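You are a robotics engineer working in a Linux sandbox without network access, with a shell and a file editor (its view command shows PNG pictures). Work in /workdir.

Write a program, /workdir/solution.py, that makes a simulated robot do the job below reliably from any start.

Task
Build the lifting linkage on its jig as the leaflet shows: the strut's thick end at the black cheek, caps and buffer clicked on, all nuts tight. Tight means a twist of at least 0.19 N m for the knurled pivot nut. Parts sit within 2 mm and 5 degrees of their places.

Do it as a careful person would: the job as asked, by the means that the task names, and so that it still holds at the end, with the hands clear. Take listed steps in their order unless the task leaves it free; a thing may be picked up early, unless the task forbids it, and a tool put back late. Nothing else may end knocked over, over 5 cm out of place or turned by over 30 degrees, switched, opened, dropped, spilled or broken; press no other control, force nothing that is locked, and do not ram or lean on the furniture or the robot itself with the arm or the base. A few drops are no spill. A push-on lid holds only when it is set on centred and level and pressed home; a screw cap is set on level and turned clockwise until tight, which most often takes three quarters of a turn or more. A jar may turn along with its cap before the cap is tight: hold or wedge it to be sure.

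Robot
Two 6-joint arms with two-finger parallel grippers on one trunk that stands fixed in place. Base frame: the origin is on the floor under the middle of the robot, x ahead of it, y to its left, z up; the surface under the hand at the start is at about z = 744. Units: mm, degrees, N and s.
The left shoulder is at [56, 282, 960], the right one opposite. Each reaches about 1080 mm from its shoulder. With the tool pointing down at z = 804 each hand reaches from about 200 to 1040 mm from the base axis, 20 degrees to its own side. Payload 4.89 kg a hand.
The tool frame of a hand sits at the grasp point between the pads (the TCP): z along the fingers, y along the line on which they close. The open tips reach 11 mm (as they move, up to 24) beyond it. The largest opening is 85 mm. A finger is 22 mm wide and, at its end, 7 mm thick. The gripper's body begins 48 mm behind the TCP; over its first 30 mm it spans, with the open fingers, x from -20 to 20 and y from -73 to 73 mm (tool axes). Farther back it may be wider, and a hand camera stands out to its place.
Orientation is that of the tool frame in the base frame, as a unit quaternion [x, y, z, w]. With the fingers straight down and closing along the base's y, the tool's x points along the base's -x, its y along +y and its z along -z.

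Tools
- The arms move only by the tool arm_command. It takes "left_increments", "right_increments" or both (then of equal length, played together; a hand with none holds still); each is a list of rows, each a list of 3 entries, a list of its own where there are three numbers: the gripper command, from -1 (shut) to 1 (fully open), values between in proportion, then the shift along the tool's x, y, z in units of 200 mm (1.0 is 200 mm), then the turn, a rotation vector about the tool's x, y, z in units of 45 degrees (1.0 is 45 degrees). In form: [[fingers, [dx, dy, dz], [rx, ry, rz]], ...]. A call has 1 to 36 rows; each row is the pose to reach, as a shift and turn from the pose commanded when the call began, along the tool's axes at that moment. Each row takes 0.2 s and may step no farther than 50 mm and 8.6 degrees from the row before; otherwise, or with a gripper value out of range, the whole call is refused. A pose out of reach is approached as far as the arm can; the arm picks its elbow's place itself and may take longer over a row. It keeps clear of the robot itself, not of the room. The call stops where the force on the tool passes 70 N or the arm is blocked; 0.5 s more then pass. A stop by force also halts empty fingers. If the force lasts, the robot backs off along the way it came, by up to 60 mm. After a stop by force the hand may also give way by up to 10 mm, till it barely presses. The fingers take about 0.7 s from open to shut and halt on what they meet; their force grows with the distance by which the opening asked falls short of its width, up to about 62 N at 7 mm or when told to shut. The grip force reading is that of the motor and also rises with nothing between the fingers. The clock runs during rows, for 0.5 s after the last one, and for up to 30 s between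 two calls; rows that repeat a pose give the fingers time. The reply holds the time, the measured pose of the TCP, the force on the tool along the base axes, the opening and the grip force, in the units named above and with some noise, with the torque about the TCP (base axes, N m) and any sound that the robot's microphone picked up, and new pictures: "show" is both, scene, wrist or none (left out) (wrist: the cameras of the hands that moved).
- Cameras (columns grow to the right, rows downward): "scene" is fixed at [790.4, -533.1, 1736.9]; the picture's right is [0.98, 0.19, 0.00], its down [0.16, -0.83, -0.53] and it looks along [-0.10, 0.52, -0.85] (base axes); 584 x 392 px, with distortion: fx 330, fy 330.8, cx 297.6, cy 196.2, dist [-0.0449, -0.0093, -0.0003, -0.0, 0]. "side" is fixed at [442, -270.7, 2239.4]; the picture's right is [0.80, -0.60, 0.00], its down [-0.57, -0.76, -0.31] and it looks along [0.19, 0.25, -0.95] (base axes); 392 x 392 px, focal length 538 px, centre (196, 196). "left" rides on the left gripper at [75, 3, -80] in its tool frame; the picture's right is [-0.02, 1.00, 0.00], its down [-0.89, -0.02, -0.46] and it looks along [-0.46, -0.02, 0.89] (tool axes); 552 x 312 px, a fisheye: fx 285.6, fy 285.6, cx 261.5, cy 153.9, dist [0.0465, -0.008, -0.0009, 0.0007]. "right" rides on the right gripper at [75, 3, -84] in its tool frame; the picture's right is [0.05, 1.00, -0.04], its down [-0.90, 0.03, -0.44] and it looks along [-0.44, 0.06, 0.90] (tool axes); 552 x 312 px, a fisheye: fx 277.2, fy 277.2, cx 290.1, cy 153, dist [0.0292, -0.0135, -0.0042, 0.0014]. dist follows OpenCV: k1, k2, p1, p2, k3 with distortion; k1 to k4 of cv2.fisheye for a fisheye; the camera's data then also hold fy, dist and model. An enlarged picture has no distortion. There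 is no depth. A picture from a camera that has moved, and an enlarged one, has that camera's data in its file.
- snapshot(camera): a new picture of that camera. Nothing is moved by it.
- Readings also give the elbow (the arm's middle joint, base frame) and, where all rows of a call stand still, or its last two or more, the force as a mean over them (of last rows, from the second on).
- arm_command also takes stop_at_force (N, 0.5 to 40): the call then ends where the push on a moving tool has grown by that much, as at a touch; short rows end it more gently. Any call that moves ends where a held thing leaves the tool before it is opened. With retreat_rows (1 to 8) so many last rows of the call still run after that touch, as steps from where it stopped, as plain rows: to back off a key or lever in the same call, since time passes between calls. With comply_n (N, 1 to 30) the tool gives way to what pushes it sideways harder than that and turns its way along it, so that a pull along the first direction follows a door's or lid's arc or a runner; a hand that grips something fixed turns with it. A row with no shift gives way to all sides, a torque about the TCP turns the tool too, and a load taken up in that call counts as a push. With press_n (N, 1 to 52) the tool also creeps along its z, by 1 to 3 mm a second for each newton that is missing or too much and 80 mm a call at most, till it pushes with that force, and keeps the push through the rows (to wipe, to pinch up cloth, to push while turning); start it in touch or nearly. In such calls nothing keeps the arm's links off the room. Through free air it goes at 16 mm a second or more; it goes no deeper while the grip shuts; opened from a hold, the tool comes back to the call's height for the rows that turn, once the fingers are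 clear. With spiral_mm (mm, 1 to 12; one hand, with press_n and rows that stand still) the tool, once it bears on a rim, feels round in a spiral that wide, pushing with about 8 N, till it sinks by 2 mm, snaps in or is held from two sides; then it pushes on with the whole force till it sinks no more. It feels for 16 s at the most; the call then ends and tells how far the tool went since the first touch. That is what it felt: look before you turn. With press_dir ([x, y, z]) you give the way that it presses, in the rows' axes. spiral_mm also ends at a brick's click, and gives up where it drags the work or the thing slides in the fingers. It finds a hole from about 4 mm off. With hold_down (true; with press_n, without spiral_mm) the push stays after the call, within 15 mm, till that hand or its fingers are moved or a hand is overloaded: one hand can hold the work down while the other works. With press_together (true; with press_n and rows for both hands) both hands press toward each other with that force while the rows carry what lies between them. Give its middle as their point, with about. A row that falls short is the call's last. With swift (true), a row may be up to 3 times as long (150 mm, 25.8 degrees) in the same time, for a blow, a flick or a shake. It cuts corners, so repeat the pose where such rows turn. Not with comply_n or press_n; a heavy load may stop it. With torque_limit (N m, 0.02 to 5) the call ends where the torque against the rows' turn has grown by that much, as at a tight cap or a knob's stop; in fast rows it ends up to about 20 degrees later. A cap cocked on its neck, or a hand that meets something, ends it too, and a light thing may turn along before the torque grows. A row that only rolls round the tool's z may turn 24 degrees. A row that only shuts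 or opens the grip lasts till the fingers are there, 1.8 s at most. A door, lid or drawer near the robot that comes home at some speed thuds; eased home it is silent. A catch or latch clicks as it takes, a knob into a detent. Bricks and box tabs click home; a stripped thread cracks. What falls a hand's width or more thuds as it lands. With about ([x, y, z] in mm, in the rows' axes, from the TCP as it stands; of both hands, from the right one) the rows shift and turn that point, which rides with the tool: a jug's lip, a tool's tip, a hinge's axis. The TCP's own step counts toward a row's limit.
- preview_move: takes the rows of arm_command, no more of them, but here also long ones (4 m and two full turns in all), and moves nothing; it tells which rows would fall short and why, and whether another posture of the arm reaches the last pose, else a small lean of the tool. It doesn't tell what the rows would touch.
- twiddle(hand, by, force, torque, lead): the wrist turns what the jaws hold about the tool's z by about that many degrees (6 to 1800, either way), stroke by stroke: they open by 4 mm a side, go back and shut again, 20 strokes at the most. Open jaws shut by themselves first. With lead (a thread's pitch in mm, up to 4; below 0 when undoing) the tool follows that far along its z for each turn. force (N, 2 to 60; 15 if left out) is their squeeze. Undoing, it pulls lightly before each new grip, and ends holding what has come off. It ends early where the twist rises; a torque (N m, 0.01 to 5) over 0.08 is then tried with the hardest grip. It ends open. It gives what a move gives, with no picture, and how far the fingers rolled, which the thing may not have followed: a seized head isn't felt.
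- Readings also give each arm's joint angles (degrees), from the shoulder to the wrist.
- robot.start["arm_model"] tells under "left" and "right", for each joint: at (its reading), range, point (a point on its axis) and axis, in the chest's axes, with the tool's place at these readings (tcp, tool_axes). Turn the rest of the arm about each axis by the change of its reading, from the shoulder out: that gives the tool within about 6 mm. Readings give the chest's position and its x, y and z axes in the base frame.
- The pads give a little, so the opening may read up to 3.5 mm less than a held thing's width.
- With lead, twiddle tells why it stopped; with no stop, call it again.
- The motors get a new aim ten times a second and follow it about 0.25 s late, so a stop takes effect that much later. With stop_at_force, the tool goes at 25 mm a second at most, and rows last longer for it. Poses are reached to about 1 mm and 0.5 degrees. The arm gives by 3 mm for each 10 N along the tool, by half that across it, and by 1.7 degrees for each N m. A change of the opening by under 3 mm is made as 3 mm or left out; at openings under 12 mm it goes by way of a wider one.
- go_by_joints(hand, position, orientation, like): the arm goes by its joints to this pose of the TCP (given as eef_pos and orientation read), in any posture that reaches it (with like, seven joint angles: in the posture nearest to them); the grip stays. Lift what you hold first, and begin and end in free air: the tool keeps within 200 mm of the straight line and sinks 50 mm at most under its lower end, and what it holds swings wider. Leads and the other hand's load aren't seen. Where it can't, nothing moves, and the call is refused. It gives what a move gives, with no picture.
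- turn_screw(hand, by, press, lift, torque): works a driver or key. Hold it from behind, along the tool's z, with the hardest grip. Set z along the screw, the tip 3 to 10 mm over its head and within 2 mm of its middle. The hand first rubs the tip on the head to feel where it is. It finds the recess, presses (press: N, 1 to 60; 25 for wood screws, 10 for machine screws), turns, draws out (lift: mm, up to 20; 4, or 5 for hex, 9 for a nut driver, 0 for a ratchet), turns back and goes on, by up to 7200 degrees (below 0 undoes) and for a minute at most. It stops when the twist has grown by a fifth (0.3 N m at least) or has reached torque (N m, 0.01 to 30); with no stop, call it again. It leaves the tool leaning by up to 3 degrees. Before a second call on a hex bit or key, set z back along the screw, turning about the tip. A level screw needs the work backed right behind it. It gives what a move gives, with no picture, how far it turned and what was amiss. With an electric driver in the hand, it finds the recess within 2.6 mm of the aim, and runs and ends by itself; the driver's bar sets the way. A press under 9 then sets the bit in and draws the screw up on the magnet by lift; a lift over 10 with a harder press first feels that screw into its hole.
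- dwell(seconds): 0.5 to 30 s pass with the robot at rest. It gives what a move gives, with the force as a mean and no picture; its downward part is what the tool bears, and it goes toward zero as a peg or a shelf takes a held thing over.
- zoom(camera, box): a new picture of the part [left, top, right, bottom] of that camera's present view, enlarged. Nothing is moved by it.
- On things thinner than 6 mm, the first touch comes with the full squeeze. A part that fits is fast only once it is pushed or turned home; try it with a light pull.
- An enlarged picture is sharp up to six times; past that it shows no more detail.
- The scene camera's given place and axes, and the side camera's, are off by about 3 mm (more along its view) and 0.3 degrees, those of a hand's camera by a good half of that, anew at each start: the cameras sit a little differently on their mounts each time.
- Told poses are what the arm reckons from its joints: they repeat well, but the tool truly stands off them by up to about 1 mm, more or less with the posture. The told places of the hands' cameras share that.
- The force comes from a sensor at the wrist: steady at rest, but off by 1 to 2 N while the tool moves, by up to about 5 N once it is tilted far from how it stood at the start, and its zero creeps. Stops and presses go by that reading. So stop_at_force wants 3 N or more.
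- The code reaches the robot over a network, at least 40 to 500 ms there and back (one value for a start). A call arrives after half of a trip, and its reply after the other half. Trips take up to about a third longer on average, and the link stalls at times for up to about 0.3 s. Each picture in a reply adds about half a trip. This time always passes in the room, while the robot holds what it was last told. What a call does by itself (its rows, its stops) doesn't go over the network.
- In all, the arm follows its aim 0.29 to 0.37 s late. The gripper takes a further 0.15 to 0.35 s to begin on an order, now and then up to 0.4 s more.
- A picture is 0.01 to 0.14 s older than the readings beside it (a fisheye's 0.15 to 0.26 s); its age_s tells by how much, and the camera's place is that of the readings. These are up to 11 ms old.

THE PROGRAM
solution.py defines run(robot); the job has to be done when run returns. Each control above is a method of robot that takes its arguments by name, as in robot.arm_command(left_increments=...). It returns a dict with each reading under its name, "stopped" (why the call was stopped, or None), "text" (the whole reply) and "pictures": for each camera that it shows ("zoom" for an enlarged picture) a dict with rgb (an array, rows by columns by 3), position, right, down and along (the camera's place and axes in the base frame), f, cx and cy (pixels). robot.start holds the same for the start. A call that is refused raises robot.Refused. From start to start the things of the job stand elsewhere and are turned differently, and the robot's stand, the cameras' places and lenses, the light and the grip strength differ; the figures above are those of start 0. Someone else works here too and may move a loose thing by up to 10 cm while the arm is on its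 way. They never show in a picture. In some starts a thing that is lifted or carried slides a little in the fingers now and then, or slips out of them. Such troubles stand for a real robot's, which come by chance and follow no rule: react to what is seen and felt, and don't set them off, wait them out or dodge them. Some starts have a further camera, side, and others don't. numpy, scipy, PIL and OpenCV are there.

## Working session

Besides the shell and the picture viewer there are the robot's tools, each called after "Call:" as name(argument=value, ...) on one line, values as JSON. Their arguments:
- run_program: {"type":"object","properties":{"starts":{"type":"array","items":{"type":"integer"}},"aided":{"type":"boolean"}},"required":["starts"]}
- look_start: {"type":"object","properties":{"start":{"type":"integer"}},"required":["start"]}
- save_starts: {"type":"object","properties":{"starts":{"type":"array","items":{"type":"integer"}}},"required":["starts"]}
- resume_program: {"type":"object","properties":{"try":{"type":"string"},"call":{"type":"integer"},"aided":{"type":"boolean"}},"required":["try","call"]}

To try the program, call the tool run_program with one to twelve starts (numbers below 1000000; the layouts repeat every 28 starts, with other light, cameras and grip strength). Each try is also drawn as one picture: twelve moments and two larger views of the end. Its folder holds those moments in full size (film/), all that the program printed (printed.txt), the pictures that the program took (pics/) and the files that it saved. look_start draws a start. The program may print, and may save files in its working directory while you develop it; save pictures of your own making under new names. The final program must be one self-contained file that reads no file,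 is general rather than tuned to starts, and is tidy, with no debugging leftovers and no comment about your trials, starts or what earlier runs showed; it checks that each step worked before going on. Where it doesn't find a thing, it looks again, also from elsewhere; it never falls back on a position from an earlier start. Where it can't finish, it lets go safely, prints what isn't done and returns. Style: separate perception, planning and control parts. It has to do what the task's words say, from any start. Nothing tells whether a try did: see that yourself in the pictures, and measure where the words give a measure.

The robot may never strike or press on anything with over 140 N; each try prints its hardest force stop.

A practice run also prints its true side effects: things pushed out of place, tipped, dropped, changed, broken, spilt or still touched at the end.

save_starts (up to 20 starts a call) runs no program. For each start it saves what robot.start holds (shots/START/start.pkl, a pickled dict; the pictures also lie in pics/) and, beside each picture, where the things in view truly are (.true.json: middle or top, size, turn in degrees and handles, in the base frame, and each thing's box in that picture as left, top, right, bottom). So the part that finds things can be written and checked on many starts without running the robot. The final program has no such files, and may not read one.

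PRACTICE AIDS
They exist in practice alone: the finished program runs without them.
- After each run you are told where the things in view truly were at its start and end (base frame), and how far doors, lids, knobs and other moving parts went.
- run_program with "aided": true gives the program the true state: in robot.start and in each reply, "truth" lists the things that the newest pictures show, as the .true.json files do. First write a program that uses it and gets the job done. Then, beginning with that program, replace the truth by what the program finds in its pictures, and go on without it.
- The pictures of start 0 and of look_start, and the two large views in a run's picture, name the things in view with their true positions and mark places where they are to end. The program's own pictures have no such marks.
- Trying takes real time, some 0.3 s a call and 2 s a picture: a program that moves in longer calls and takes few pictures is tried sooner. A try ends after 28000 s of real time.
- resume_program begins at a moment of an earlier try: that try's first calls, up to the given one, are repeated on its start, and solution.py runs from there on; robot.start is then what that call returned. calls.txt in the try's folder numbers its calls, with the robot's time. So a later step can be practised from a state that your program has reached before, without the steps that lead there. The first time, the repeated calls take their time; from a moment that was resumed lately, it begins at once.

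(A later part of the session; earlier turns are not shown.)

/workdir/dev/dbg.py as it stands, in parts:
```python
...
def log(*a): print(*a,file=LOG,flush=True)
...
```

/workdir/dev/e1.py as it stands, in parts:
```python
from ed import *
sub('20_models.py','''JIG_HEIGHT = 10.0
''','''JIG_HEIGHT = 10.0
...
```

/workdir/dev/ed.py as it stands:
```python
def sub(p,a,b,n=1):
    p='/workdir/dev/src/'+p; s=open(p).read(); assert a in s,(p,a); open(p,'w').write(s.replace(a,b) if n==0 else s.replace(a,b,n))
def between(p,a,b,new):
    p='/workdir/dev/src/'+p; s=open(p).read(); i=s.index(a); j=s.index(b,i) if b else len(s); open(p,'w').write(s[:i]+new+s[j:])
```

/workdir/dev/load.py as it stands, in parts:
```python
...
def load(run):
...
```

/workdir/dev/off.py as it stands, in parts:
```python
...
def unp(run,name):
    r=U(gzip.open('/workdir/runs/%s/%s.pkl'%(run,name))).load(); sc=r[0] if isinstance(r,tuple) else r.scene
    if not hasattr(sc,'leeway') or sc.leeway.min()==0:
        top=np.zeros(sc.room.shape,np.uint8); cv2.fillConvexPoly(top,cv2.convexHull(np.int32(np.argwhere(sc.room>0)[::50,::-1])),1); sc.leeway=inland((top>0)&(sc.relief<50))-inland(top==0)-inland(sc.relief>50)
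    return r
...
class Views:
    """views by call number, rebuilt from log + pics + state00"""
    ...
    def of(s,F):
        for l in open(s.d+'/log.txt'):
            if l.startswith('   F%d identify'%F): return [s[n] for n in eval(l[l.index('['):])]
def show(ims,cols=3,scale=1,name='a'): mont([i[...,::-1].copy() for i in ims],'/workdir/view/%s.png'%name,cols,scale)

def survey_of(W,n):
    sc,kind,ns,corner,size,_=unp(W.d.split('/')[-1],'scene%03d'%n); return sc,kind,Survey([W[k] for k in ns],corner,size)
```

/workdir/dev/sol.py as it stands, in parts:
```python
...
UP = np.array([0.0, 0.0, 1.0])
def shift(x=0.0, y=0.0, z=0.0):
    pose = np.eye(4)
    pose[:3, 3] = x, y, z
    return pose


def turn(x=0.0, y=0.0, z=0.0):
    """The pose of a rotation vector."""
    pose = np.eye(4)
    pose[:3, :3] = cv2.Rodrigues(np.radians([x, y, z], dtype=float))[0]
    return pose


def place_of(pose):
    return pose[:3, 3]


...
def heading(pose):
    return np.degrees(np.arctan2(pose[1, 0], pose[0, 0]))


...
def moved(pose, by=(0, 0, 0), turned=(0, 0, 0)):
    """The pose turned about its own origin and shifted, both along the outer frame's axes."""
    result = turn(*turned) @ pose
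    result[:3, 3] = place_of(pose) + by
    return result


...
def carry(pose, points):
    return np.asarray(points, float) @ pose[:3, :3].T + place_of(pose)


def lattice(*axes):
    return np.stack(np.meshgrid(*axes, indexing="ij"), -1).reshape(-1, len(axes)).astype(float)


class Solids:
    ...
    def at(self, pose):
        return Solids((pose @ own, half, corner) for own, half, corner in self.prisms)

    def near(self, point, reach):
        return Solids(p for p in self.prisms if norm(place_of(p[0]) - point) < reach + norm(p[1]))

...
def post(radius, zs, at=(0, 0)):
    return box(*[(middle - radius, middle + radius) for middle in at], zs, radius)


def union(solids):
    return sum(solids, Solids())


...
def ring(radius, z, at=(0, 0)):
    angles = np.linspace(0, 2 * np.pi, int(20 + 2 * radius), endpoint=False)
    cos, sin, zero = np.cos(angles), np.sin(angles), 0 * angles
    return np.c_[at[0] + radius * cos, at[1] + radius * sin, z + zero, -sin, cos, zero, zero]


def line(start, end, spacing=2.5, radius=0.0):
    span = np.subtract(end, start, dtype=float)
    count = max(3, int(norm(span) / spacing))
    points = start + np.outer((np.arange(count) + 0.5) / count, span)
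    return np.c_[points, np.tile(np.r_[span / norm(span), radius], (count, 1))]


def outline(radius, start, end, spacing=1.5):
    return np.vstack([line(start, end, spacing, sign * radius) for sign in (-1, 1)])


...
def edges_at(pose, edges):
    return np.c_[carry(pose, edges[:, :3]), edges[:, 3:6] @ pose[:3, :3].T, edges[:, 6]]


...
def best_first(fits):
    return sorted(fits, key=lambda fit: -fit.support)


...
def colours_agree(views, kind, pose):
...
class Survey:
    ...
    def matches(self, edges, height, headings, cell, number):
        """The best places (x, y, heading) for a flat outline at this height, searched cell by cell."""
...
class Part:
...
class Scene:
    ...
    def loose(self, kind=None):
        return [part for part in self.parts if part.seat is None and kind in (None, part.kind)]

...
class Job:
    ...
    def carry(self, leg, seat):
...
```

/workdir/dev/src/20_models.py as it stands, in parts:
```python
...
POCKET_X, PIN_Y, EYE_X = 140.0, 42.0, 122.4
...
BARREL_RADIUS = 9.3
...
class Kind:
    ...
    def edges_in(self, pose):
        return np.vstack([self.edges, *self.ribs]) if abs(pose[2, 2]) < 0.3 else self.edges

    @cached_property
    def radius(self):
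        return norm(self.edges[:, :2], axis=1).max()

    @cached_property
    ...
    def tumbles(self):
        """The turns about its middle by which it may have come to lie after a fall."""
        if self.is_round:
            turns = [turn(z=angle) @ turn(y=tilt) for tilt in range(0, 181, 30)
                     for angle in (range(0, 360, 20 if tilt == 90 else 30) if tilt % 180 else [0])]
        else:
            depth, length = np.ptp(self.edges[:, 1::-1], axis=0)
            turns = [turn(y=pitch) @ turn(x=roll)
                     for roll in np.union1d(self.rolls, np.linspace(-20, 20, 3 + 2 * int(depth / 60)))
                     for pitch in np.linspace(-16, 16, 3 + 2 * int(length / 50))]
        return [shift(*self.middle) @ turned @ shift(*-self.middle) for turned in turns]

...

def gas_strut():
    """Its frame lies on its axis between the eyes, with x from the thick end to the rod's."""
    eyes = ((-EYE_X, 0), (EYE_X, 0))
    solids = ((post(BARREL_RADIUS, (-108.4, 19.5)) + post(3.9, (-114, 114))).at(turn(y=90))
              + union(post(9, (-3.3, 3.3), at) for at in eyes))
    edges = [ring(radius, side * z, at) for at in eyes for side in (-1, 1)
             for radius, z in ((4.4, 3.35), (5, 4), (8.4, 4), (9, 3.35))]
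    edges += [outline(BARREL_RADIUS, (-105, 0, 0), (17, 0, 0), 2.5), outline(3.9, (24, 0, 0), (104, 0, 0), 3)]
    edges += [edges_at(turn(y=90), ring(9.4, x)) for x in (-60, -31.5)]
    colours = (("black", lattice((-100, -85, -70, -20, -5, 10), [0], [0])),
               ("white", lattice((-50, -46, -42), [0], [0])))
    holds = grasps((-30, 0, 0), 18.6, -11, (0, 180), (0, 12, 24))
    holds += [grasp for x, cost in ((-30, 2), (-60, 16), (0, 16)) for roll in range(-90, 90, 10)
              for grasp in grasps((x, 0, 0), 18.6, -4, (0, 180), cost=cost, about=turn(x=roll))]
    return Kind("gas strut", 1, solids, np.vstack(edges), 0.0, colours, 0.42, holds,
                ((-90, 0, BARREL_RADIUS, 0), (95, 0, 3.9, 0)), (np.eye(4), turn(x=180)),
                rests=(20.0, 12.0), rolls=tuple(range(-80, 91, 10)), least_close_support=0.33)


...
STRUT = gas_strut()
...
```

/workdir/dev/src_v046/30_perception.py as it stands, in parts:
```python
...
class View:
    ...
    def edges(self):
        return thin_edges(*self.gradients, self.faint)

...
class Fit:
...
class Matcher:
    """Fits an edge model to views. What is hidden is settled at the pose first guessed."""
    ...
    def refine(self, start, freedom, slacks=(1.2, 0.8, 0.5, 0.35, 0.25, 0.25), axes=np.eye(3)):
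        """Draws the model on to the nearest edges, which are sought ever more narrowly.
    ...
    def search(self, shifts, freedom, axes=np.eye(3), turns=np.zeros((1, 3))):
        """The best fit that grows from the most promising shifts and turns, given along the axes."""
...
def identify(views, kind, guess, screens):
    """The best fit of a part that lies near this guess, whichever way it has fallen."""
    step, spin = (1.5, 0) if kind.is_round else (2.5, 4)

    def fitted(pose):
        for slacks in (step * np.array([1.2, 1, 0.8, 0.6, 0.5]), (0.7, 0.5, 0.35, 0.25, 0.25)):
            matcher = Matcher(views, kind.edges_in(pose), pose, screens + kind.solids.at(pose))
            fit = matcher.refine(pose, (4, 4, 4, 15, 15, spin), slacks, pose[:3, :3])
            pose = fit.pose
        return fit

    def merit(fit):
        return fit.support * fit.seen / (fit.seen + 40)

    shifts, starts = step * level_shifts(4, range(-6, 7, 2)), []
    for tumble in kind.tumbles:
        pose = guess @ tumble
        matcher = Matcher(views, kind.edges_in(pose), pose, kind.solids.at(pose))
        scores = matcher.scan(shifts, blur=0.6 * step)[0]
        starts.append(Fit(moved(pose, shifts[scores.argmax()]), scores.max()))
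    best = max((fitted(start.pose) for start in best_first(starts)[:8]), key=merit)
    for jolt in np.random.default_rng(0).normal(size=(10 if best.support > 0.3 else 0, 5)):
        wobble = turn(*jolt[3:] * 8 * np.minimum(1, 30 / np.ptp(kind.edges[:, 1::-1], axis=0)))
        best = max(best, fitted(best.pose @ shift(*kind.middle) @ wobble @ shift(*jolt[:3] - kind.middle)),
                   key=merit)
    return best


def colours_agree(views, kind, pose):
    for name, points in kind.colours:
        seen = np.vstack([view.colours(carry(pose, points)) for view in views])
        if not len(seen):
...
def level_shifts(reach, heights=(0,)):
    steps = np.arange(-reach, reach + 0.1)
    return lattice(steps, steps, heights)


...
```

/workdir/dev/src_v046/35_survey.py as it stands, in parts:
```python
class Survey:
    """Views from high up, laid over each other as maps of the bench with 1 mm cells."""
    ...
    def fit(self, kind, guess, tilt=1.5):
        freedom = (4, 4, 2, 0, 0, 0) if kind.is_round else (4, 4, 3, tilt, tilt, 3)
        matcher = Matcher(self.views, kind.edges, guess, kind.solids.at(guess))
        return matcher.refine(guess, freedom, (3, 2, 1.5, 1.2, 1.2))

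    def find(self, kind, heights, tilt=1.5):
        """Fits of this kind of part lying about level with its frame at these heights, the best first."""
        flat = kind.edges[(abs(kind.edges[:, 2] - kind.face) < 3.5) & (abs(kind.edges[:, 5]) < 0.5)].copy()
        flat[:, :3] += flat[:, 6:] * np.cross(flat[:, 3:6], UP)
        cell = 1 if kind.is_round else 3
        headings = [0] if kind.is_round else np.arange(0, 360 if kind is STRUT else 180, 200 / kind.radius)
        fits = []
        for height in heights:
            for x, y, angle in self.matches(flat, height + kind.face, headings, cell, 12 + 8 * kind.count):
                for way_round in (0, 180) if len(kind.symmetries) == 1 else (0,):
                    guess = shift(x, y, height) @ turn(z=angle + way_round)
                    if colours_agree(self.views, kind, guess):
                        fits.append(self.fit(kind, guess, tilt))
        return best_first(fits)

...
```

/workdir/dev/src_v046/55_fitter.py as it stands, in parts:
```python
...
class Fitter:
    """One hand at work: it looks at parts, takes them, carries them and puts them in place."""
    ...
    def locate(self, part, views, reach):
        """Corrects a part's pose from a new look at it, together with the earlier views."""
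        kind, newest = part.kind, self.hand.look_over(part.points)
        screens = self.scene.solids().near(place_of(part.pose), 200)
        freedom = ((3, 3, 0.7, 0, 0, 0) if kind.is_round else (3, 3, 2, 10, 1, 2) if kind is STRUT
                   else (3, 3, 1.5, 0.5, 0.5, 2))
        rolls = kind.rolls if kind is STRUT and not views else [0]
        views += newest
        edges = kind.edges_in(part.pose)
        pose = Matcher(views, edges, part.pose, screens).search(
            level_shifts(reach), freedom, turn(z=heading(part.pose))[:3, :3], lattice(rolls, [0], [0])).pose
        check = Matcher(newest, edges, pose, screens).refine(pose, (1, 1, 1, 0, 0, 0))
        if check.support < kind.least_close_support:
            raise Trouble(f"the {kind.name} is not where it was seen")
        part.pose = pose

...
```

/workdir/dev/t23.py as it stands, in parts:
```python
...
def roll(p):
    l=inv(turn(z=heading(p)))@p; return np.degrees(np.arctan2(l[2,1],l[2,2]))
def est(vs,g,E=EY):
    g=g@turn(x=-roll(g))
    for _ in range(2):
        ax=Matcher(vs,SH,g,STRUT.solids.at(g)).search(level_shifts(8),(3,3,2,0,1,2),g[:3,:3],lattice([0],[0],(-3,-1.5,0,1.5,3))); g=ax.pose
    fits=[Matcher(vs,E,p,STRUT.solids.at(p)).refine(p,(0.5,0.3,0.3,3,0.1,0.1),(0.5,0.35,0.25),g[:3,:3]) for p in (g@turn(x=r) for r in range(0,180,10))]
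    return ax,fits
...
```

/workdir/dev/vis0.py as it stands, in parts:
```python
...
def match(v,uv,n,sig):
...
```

```bash
cd /workdir/dev && cat > e2.py <<'EOF'
from ed import *
sub('20_models.py','''        return np.vstack([self.edges, *self.ribs]) if abs(pose[2, 2]) < 0.3 else self.edges
''','''        return np.vstack([self.edges, *self.ribs]) if abs(pose[2, 2]) < 0.3 else self.edges

    def landmarks(self, pose):
        """The edges by which it is recognized; those of the strut look the same however it is rolled."""
        return STRUT_SHAFT if self is STRUT else self.edges_in(pose)
''')
between('20_models.py','''            turns = [turn(y=pitch) @ turn(x=roll)''','''        return [shift(*self.middle) @ turned''','''            rolls = np.union1d(self.rolls, np.linspace(-20, 20, 3 + 2 * int(depth / 60)))
            turns = [turn(y=pitch) @ turn(x=roll) for roll in ([0] if self is STRUT else rolls)
                     for pitch in np.linspace(-16, 16, 3 + 2 * int(length / 50))]
''')
between('20_models.py','def gas_strut():','''    colours = (("black", lattice((-100''','''# The strut's frame lies on its axis between the eyes, with x from the thick end to the rod's.
STRUT_SHAFT = np.vstack([outline(BARREL_RADIUS, (-105, 0, 0), (17, 0, 0), 2.5),
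                         outline(3.9, (24, 0, 0), (104, 0, 0), 3),
                         *(edges_at(turn(y=90), ring(9.4, x)) for x in (-60, -31.5))])
STRUT_EYES = np.vstack([ring(radius, side * z, (x, 0)) for x in (-EYE_X, EYE_X) for side in (-1, 1)
                        for radius, z in ((4.4, 3.35), (5, 4), (8.4, 4), (9, 3.35))])


def gas_strut():
    solids = ((post(BARREL_RADIUS, (-108.4, 19.5)) + post(3.9, (-114, 114))).at(turn(y=90))
              + union(post(9, (-3.3, 3.3), (x, 0)) for x in (-EYE_X, EYE_X)))
''')
sub('20_models.py','solids, np.vstack(edges), 0.0, colours, 0.42, holds','solids, np.vstack([STRUT_EYES, STRUT_SHAFT]), 0.0, colours, 0.42, holds')
sub('30_perception.py','kind.edges_in(pose)','kind.landmarks(pose)',0)
sub('30_perception.py','''                   key=merit)
    return best
''','''                   key=merit)
    return Fit(rolled_as_seen(views, best.pose, screens), best.support, best.seen) if kind is STRUT else best


def rolled_as_seen(views, shaft, screens):
    """The pose of a strut whose shaft lies so, turned about it as its eyes show."""
    fits = [Matcher(views, STRUT_EYES, pose, screens + STRUT.solids.at(pose))
            .refine(pose, (0.5, 0.3, 0.3, 3, 0.1, 0.1), (0.5, 0.35, 0.25), shaft[:3, :3])
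            for pose in (shaft @ turn(x=roll) for roll in STRUT.rolls)]
    return max([Fit(shaft), *fits], key=lambda fit: fit.support).pose
''')
sub('35_survey.py','Matcher(self.views, kind.edges, guess, kind.solids','Matcher(self.views, kind.landmarks(guess), guess, kind.solids')
sub('35_survey.py','''        flat = kind.edges[(abs(kind.edges[:, 2] - kind.face) < 3.5) & (abs(kind.edges[:, 5]) < 0.5)].copy()
''','''        edges = kind.landmarks(np.eye(4))
        flat = edges[(abs(edges[:, 2] - kind.face) < 3.5) & (abs(edges[:, 5]) < 0.5)]
''')
EOF
python3 e2.py; cd ..; python3 dev/build.py dbg; cd dev; cat > t24.py <<'EOF'
from off import *
runs=sys.argv[1:] or [d.split('/')[-2] for d in sorted(glob.glob('/workdir/runs/04[1278]*/state00.pkl')+glob.glob('/workdir/runs/036*/state00.pkl'))]
for run in runs:
    try:
        W=Views(run); sc=W.job.scene; ns=sorted(W.info)[2:14]; sv=Survey([W[n] for n in ns])
    except Exception as e: print(run,'no pics'); continue
    s=sc.loose(STRUT); true=s[0].pose if s and int(run.split('start')[1])%28!=21 else shift(584.5,-333.5,753.5)@turn(z=-117.5)
    t=time.time(); fits=sv.find(STRUT,sc.bench+np.array(STRUT.rests))
    ok=[abs(carry(f.pose,[(-122,0,0),(122,0,0)])-carry(true,[(-122,0,0),(122,0,0)])).max() for f in fits]
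    good=[f.support for f,o in zip(fits,ok) if o<6]; bad=[(round(f.support,2),round(o)) for f,o in zip(fits,ok) if o>=6]
    print(run,int(run.split('start')[1])%28,'good',np.round(good[:1],2),len(good),'bad',bad[:2],'z %.0f pitch %.1f'%(true[2,3]-sc.bench,np.degrees(true[2,0])),flush=True)
EOF
python3 t24.py
```

```text
036_start34 6 good [0.84] 2 bad [] z 20 pitch 0.4
036_start47 19 good [0.82] 2 bad [] z 19 pitch -0.1
036_start56 0 good [0.82] 1 bad [(0.37, 562)] z 18 pitch 0.3
036_start57 1 good [0.66] 1 bad [] z 20 pitch -0.6
036_start58 2 good [0.88] 2 bad [] z 18 pitch -0.2
036_start59 3 good [0.83] 1 bad [(0.43, 144)] z 19 pitch -0.0
036_start61 5 good [0.73] 1 bad [(0.6, 9)] z 10 pitch 0.2
041_start57 1 good [0.68] 1 bad [(0.38, 507)] z 20 pitch -0.6
041_start60 4 good [0.83] 1 bad [] z 20 pitch 0.1
041_start62 6 good [0.85] 1 bad [(0.43, 82)] z 19 pitch 0.2
041_start63 7 good [0.79] 2 bad [] z 19 pitch -0.1
041_start64 8 good [0.73] 2 bad [] z 17 pitch 2.0
041_start65 9 good [0.82] 1 bad [(0.47, 333), (0.4, 194)] z 19 pitch -0.0
041_start66 10 good [0.7] 2 bad [(0.35, 434)] z 14 pitch 0.6
042_start67 11 good [0.86] 1 bad [] z 19 pitch 0.1
042_start68 12 good [0.72] 2 bad [(0.51, 336), (0.5, 335)] z 10 pitch 0.6
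042_start69 13 good [0.76] 2 bad [(0.49, 317), (0.42, 318)] z 10 pitch 0.1
042_start70 14 good [0.81] 2 bad [(0.38, 177)] z 19 pitch 0.1
042_start71 15 good [] 0 bad [(0.45, 79)] z 18 pitch 0.1
042_start72 16 good [0.82] 2 bad [] z 19 pitch 0.1
042_start73 17 good [0.81] 2 bad [] z 13 pitch -0.1
047_start21 21 good [0.59] 1 bad [(0.57, 7)] z 15 pitch 0.0
047_start22 22 good [0.83] 2 bad [] z 18 pitch 0.2
048_start21 21 good [0.61] 2 bad [] z 15 pitch 0.0
048_start22 22 good [0.86] 1 bad [] z 19 pitch 0.2
048_start49 21 good [0.77] 1 bad [(0.79, 8)] z 15 pitch 0.0
048_start50 22 good [0.89] 2 bad [] z 19 pitch -0.3
048_start77 21 good [0.67] 2 bad [] z 14 pitch 0.0
048_start78 22 good [0.86] 1 bad [] z 19 pitch 0.1
```

```bash
cd /workdir/dev && cat > t25.py <<'EOF'
from off import *
ends=np.array([(-122,0,0),(122,0,0.)])
def tmpl(edges):
    flat = edges[(abs(edges[:, 2]) < 3.5) & (abs(edges[:, 5]) < 0.5)]; flat[:, :3] += flat[:, 6:] * np.cross(flat[:, 3:6], UP); return flat
X=np.vstack([line((x,-h,0),(x,h,0),1.2) for x,h in ((-131.4,4),(131.4,4),(-108.4,9),(19.5,9),(-60,9),(-31.5,9))])
T={'old':tmpl(STRUT.edges),'shaft':tmpl(STRUT_SHAFT),'cross':tmpl(np.vstack([STRUT_SHAFT,X]))}
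def test(name,sv,heights,true,tilt):
    out=[]
    for k,flat in T.items():
        fits=[]
        for h in heights:
            for x,y,a in sv.matches(flat,h,np.arange(0,360,200/STRUT.radius),3,20):
                for w in (0,180):
                    g=shift(x,y,h)@turn(z=a+w)
                    if w==0 and colours_agree(sv.views,STRUT,g): fits.append(sv.fit(STRUT,g,tilt))
        fits=best_first(fits); ok=[abs(carry(f.pose,ends)-carry(true,ends)).max() for f in fits]
        good=[f.support for f,o in zip(fits,ok) if o<5]; bad=[(round(f.support,2),round(o)) for f,o in zip(fits,ok) if o>=5]
        out.append('%s %.2f x%d %-14s'%(k,max(good,default=0),len(good),bad[:1]))
    print(name,' | '.join(out),flush=True)
F49=pickle.load(open('/workdir/runs/048_start49/fits.pkl','rb')); T21=F49[47]['pose']
for run in '042_start71 036_start61 036_start57 041_start66 042_start68 047_start21 048_start21 048_start49 048_start77'.split():
    W=Views(run); sc=W.job.scene; sv=Survey([W[n] for n in sorted(W.info)[2:14]])
    test(run,sv,sc.bench+np.array(STRUT.rests),T21 if int(run.split('start')[1])%28==21 else sc.loose(STRUT)[0].pose,1.5)
W=Views('048_start49')
from t23 import est
for n,f in ((217,42),(248,55),(282,57),(349,67),(415,77),(465,77)):
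    sc,kind,sv=survey_of(W,n); test('49/%d'%n,sv,sc.bench+np.arange(0,56,10),est(W.of(f),F49[f]['pose'])[0].pose,8)
EOF
time python3 t25.py
```

```text
042_start71 old 0.88 x2 []             | shaft 0.00 x0 [(0.45, 79)]   | cross 0.88 x2 []            
036_start61 old 0.74 x1 [(0.53, 12)]   | shaft 0.73 x1 [(0.6, 9)]     | cross 0.74 x2 [(0.39, 331)] 
036_start57 old 0.70 x1 [(0.58, 8)]    | shaft 0.66 x1 []             | cross 0.70 x1 [(0.58, 8)]   
041_start66 old 0.70 x2 []             | shaft 0.70 x2 [(0.35, 434)]  | cross 0.70 x2 [(0.43, 371)] 
042_start68 old 0.72 x2 []             | shaft 0.72 x2 [(0.51, 336)]  | cross 0.71 x1 [(0.68, 7)]   
047_start21 old 0.60 x1 []             | shaft 0.59 x2 []             | cross 0.60 x2 [(0.43, 300)] 
048_start21 old 0.00 x0 [(0.31, 15)]   | shaft 0.61 x2 []             | cross 0.61 x2 [(0.44, 300)] 
048_start49 old 0.00 x0 [(0.38, 212)]  | shaft 0.79 x2 []             | cross 0.79 x2 [(0.62, 298)] 
048_start77 old 0.67 x2 [(0.41, 236)]  | shaft 0.67 x1 [(0.51, 5)]    | cross 0.67 x2 [(0.49, 299)] 
49/217 old 0.81 x2 [(0.56, 20)]   | shaft 0.81 x2 [(0.7, 19)]    | cross 0.81 x2 [(0.7, 19)]   
49/248 old 0.80 x2 [(0.58, 17)]   | shaft 0.80 x2 [(0.8, 8)]     | cross 0.80 x2 [(0.8, 8)]    
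49/282 old 0.75 x1 [(0.76, 13)]   | shaft 0.75 x1 [(0.76, 13)]   | cross 0.74 x1 [(0.76, 13)]  
49/349 old 0.73 x1 [(0.7, 17)]    | shaft 0.73 x1 [(0.72, 11)]   | cross 0.73 x1 [(0.7, 15)]   
49/415 old 0.00 x0 [(0.77, 7)]    | shaft 0.00 x0 [(0.77, 6)]    | cross 0.00 x0 [(0.77, 7)]   
49/465 old 0.00 x0 [(0.67, 8)]    | shaft 0.00 x0 [(0.67, 8)]    | cross 0.00 x0 [(0.67, 8)]   
real	3m0.625s
user	2m57.796s
sys	0m1.441s
```

```bash
cd /workdir/dev && cat > e3.py <<'EOF'
from ed import *
between('20_models.py',"# The strut's frame lies on its axis",'STRUT_EYES =','''# The strut's frame lies on its axis between the eyes, with x from the thick end to the rod's.
# The lines across its shaft lie inside it, and so count only in its flat outline.
STRUT_SHAFT = np.vstack([outline(BARREL_RADIUS, (-105, 0, 0), (17, 0, 0), 2.5),
                         outline(3.9, (24, 0, 0), (104, 0, 0), 3),
                         *(edges_at(turn(y=90), ring(9.4, x)) for x in (-60, -31.5)),
                         *(line((x, -8, 0), (x, 8, 0), 1) for x in (-107, -60, -31.5, 18)),
                         *(line((x, -2, 0), (x, 2, 0), 0.7) for x in (-130, 130))])
''')
sub('20_models.py','0.0, colours, 0.42, holds','0.0, colours, 0.52, holds')
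sub('20_models.py','rolls=tuple(range(-80, 91, 10)), least_close_support=0.33)','rolls=tuple(range(-80, 91, 10)))')
sub('30_perception.py','.refine(pose, (0.5, 0.3, 0.3, 3, 0.1, 0.1), (0.5, 0.35, 0.25), shaft[:3, :3])','.refine(pose, (1, 1, 1, 3, 0.2, 0.2), (0.8, 0.5, 0.35, 0.25), shaft[:3, :3])')
between('55_fitter.py','''        screens = self.scene.solids().near(place_of(part.pose), 200)
        freedom''','''        if check.support < kind.least''','''        axes = turn(z=heading(part.pose))[:3, :3]
        others = self.scene.solids(without=part).near(place_of(part.pose), 200)
        if kind is STRUT and not views:
            shaft = Matcher(newest, STRUT_SHAFT, part.pose, others + part.solids).search(
                level_shifts(reach), (3, 3, 0.5, 0, 0.3, 2), axes).pose
            part.pose, reach = rolled_as_seen(newest, shaft, others), 2
        freedom = ((3, 3, 0.7, 0, 0, 0) if kind.is_round else (3, 3, 2, 10, 1, 2) if kind is STRUT
                   else (3, 3, 1.5, 0.5, 0.5, 2))
        views += newest
        screens = others + part.solids
        pose = Matcher(views, kind.edges_in(part.pose), part.pose, screens).search(
            level_shifts(reach), freedom, axes).pose
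        check = Matcher(newest, kind.landmarks(pose), pose, screens).refine(pose, (1, 1, 1, 0, 0, 0))
''')
EOF
python3 e3.py; cd ..; python3 dev/build.py dbg; cd dev; cat > t26.py <<'EOF'
from off import *
from t23 import roll
from types import SimpleNamespace as NS
runs=sys.argv[1:] or [d.split('/')[-2] for d in sorted(glob.glob('/workdir/runs/04[1278]*/state02.pkl')+glob.glob('/workdir/runs/036*/state02.pkl'))]
rng=np.random.default_rng(0); LAST=[]
_r=Matcher.refine
def rf(s,*a,**k): r=_r(s,*a,**k); LAST[:]=[r]; return r
Matcher.refine=rf
for run in runs:
    W=Views(run); F=pickle.load(open(W.d+'/fits.pkl','rb')); sc=unp(run,'state02').scene; sc.parts=[p for p in sc.parts if p.kind is not STRUT]; legs=[]; on=False
    for l in open(W.d+'/log.txt'):
        if l.startswith(' LEG'): on='gas strut' in l; legs+=[[]]*on
        m=re.match(r'   F(\d+) locate ',l)
        if on and m: legs[-1].append(int(m[1]))
    for fs in legs:
        if len(fs)<6: continue
        true=F[fs[4]]['pose']; part=Part(STRUT,moved(true,rng.uniform(-3,3,3),(0,0,rng.normal()*.3))@turn(x=rng.uniform(0,180))); sc.parts.append(part)
        looks=iter([[W[n] for n in F[k]['views']] for k in fs[1::2]]); f=Fitter(NS(look_over=lambda p:next(looks)),sc,None,None); views=[]; out=''
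        for reach in (6,6,2):
            try: f.locate(part,views,reach)
            except Trouble: out+='TROUBLE'
            out+=' %.2f/%d %+d'%(LAST[0].support,LAST[0].seen,(roll(part.pose)-roll(true)+90)%180-90)
        print(run,'roll %3d'%(roll(true)%180),out,(place_of(part.pose)-place_of(true)).round(1),flush=True); sc.parts.remove(part)
EOF
time python3 t26.py
```

```text
036_start34 roll   0  0.76/183 +0 0.70/249 +0 0.70/262 +0 [ 0.  0. -0.]
036_start47 roll   0  0.71/180 +0 0.67/228 +0 0.68/243 +0 [ 0. -0.  0.]
036_start56 roll   0  0.82/196 +0 0.83/159 +0 0.81/238 +0 [ 0.  -0.1  0.1]
036_start57 roll 179  0.81/193 +0 0.78/104 +0 0.83/237 +0 [0. 0. 0.]
036_start58 roll   0  0.81/194 +0 0.83/165 +0 0.80/230 +0 [0. 0. 0.]
036_start59 roll   0  0.78/145 +0 0.73/240 +0 0.72/249 +0 [-0. -0.  0.]
036_start61 roll  49  0.60/221 +0 0.72/73 +0 0.67/235 +0 [-0. -0.  0.]
036_start61 roll  33  0.75/198 +0 0.68/144 +0 0.71/232 +0 [-0.  0. -0.]
036_start61 roll  33  0.73/197 +0 0.69/146 +0 0.72/234 +0 [0. 0. 0.]
036_start61 roll  33  0.74/197 +0 0.64/105 +0 0.71/233 +0 [-0. -0. -0.]
036_start61 roll  33  0.73/198 +0 0.66/110 +0 0.71/229 +0 [-0. -0. -0.]
036_start61 roll  11  0.73/199 +0 0.64/102 +0 0.71/229 +0 [-0. -0.  0.]
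041_start57 roll 179  0.76/212 +0 0.81/180 +0 0.82/237 +0 [-0.  0. -0.]
041_start60 roll   0  0.78/151 +0 0.75/238 +0 0.76/235 +0 [ 0. -0.  0.]
041_start62 roll   0  0.74/182 +0 0.72/225 +0 0.72/248 +0 [-0. -0.  0.]
041_start63 roll   0  0.81/151 +0 0.75/237 +0 0.75/236 +0 [ 0. -0.  0.]
041_start64 roll 179  0.73/214 +0 0.72/195 +0 0.75/146 +0 [0. 0. 0.]
041_start64 roll  11  0.64/236 +0 0.67/174 +0 0.71/144 +0 [ 0.  0. -0.]
041_start65 roll 179  0.74/179 +0 0.80/156 +0 0.80/154 +0 [ 0.  0. -0.]
041_start66 roll   0  0.60/170 -1 0.63/225 +0 0.62/241 +0 [-0. -0.  0.]
042_start67 roll   0  0.83/196 +0 0.86/156 +0 0.69/246 +0 [ 0. -0.  0.]
042_start67 roll 147  0.76/194 +0 0.80/158 +0 0.80/237 +0 [0. 0. 0.]
042_start68 roll 160  0.68/182 +0 0.76/209 +0 0.71/158 +0 [ 0. -0.  0.]
042_start68 roll  88  0.70/196 +0 0.66/256 +0 0.67/159 +0 [-0. -0.  0.]
042_start68 roll  97  0.69/155 +0 0.75/155 +0TROUBLE 0.18/158 +0 [ 0.  -0.2  0.4]
042_start68 roll  96  0.64/180 +1 0.71/173 +0 0.74/159 +0 [-0.  0. -0.]
042_start68 roll 144  0.66/177 +1 0.77/159 +1 0.81/116 +0 [-0. -0. -0.]
042_start69 roll 167  0.69/204 +0 0.75/155 +0 0.70/244 +0 [-0. -0. -0.]
042_start70 roll 179  0.76/208 +0 0.78/189 +0 0.80/227 +0 [0. 0. 0.]
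042_start71 roll 179  0.74/175 +0 0.83/158 +0 0.77/156 +0 [-0. -0.  0.]
042_start72 roll 179  0.80/196 +0 0.81/173 +0 0.82/235 +0 [-0.  0.  0.]
042_start73 roll 175  0.68/180 +0 0.68/224 +0 0.73/166 +0 [ 0. -0. -0.]
042_start73 roll   0  0.76/196 +0 0.80/158 +0 0.80/158 +0 [-0.  0.  0.]
047_start21 roll  70  0.60/182 +0 0.61/244 +0 0.64/158 +0 [-0. -0.  0.]
047_start21 roll  50  0.50/186 +0 0.60/156 +0 0.59/156 +0 [ 0.  0. -0.]
047_start21 roll  35  0.56/85 +0 0.61/156 +0 0.59/158 +0 [-0. -0.  0.]
047_start22 roll 179  0.74/178 +0 0.73/217 +0 0.78/166 +0 [-0. -0.  0.]
047_start22 roll  11  0.64/160 +0 0.70/181 +0 0.69/174 +0 [ 0.  -0.   0.1]
047_start22 roll 168  0.60/159 +0 0.65/175 +0 0.65/167 +0 [-0.  -0.1  0.2]
048_start21 roll  69  0.57/147 +0 0.66/203 +0 0.65/158 +0 [-0.  -0.1  0.1]
048_start22 roll   0  0.73/177 +0 0.74/220 +0 0.76/236 +0 [ 0. -0.  0.]
048_start49 roll  86  0.67/172 +0 0.71/252 +0 0.71/252 +0 [ 0.1 -0.   0.4]
048_start49 roll  84  0.74/165 +0 0.58/180 +0 0.66/231 +0 [ 0.1  0.4 -0.2]
048_start49 roll  94  0.77/183 +2 0.61/187 +0 0.71/105 +0 [0.  0.  0.2]
048_start50 roll   0  0.67/142 +0 0.76/232 +0 0.72/239 +0 [ 0.  0. -0.]
048_start78 roll   0  0.77/156 +0 0.78/230 +0 0.73/246 +0 [-0. -0.  0.]
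real	0m43.119s
user	0m40.351s
sys	0m0.642s
```

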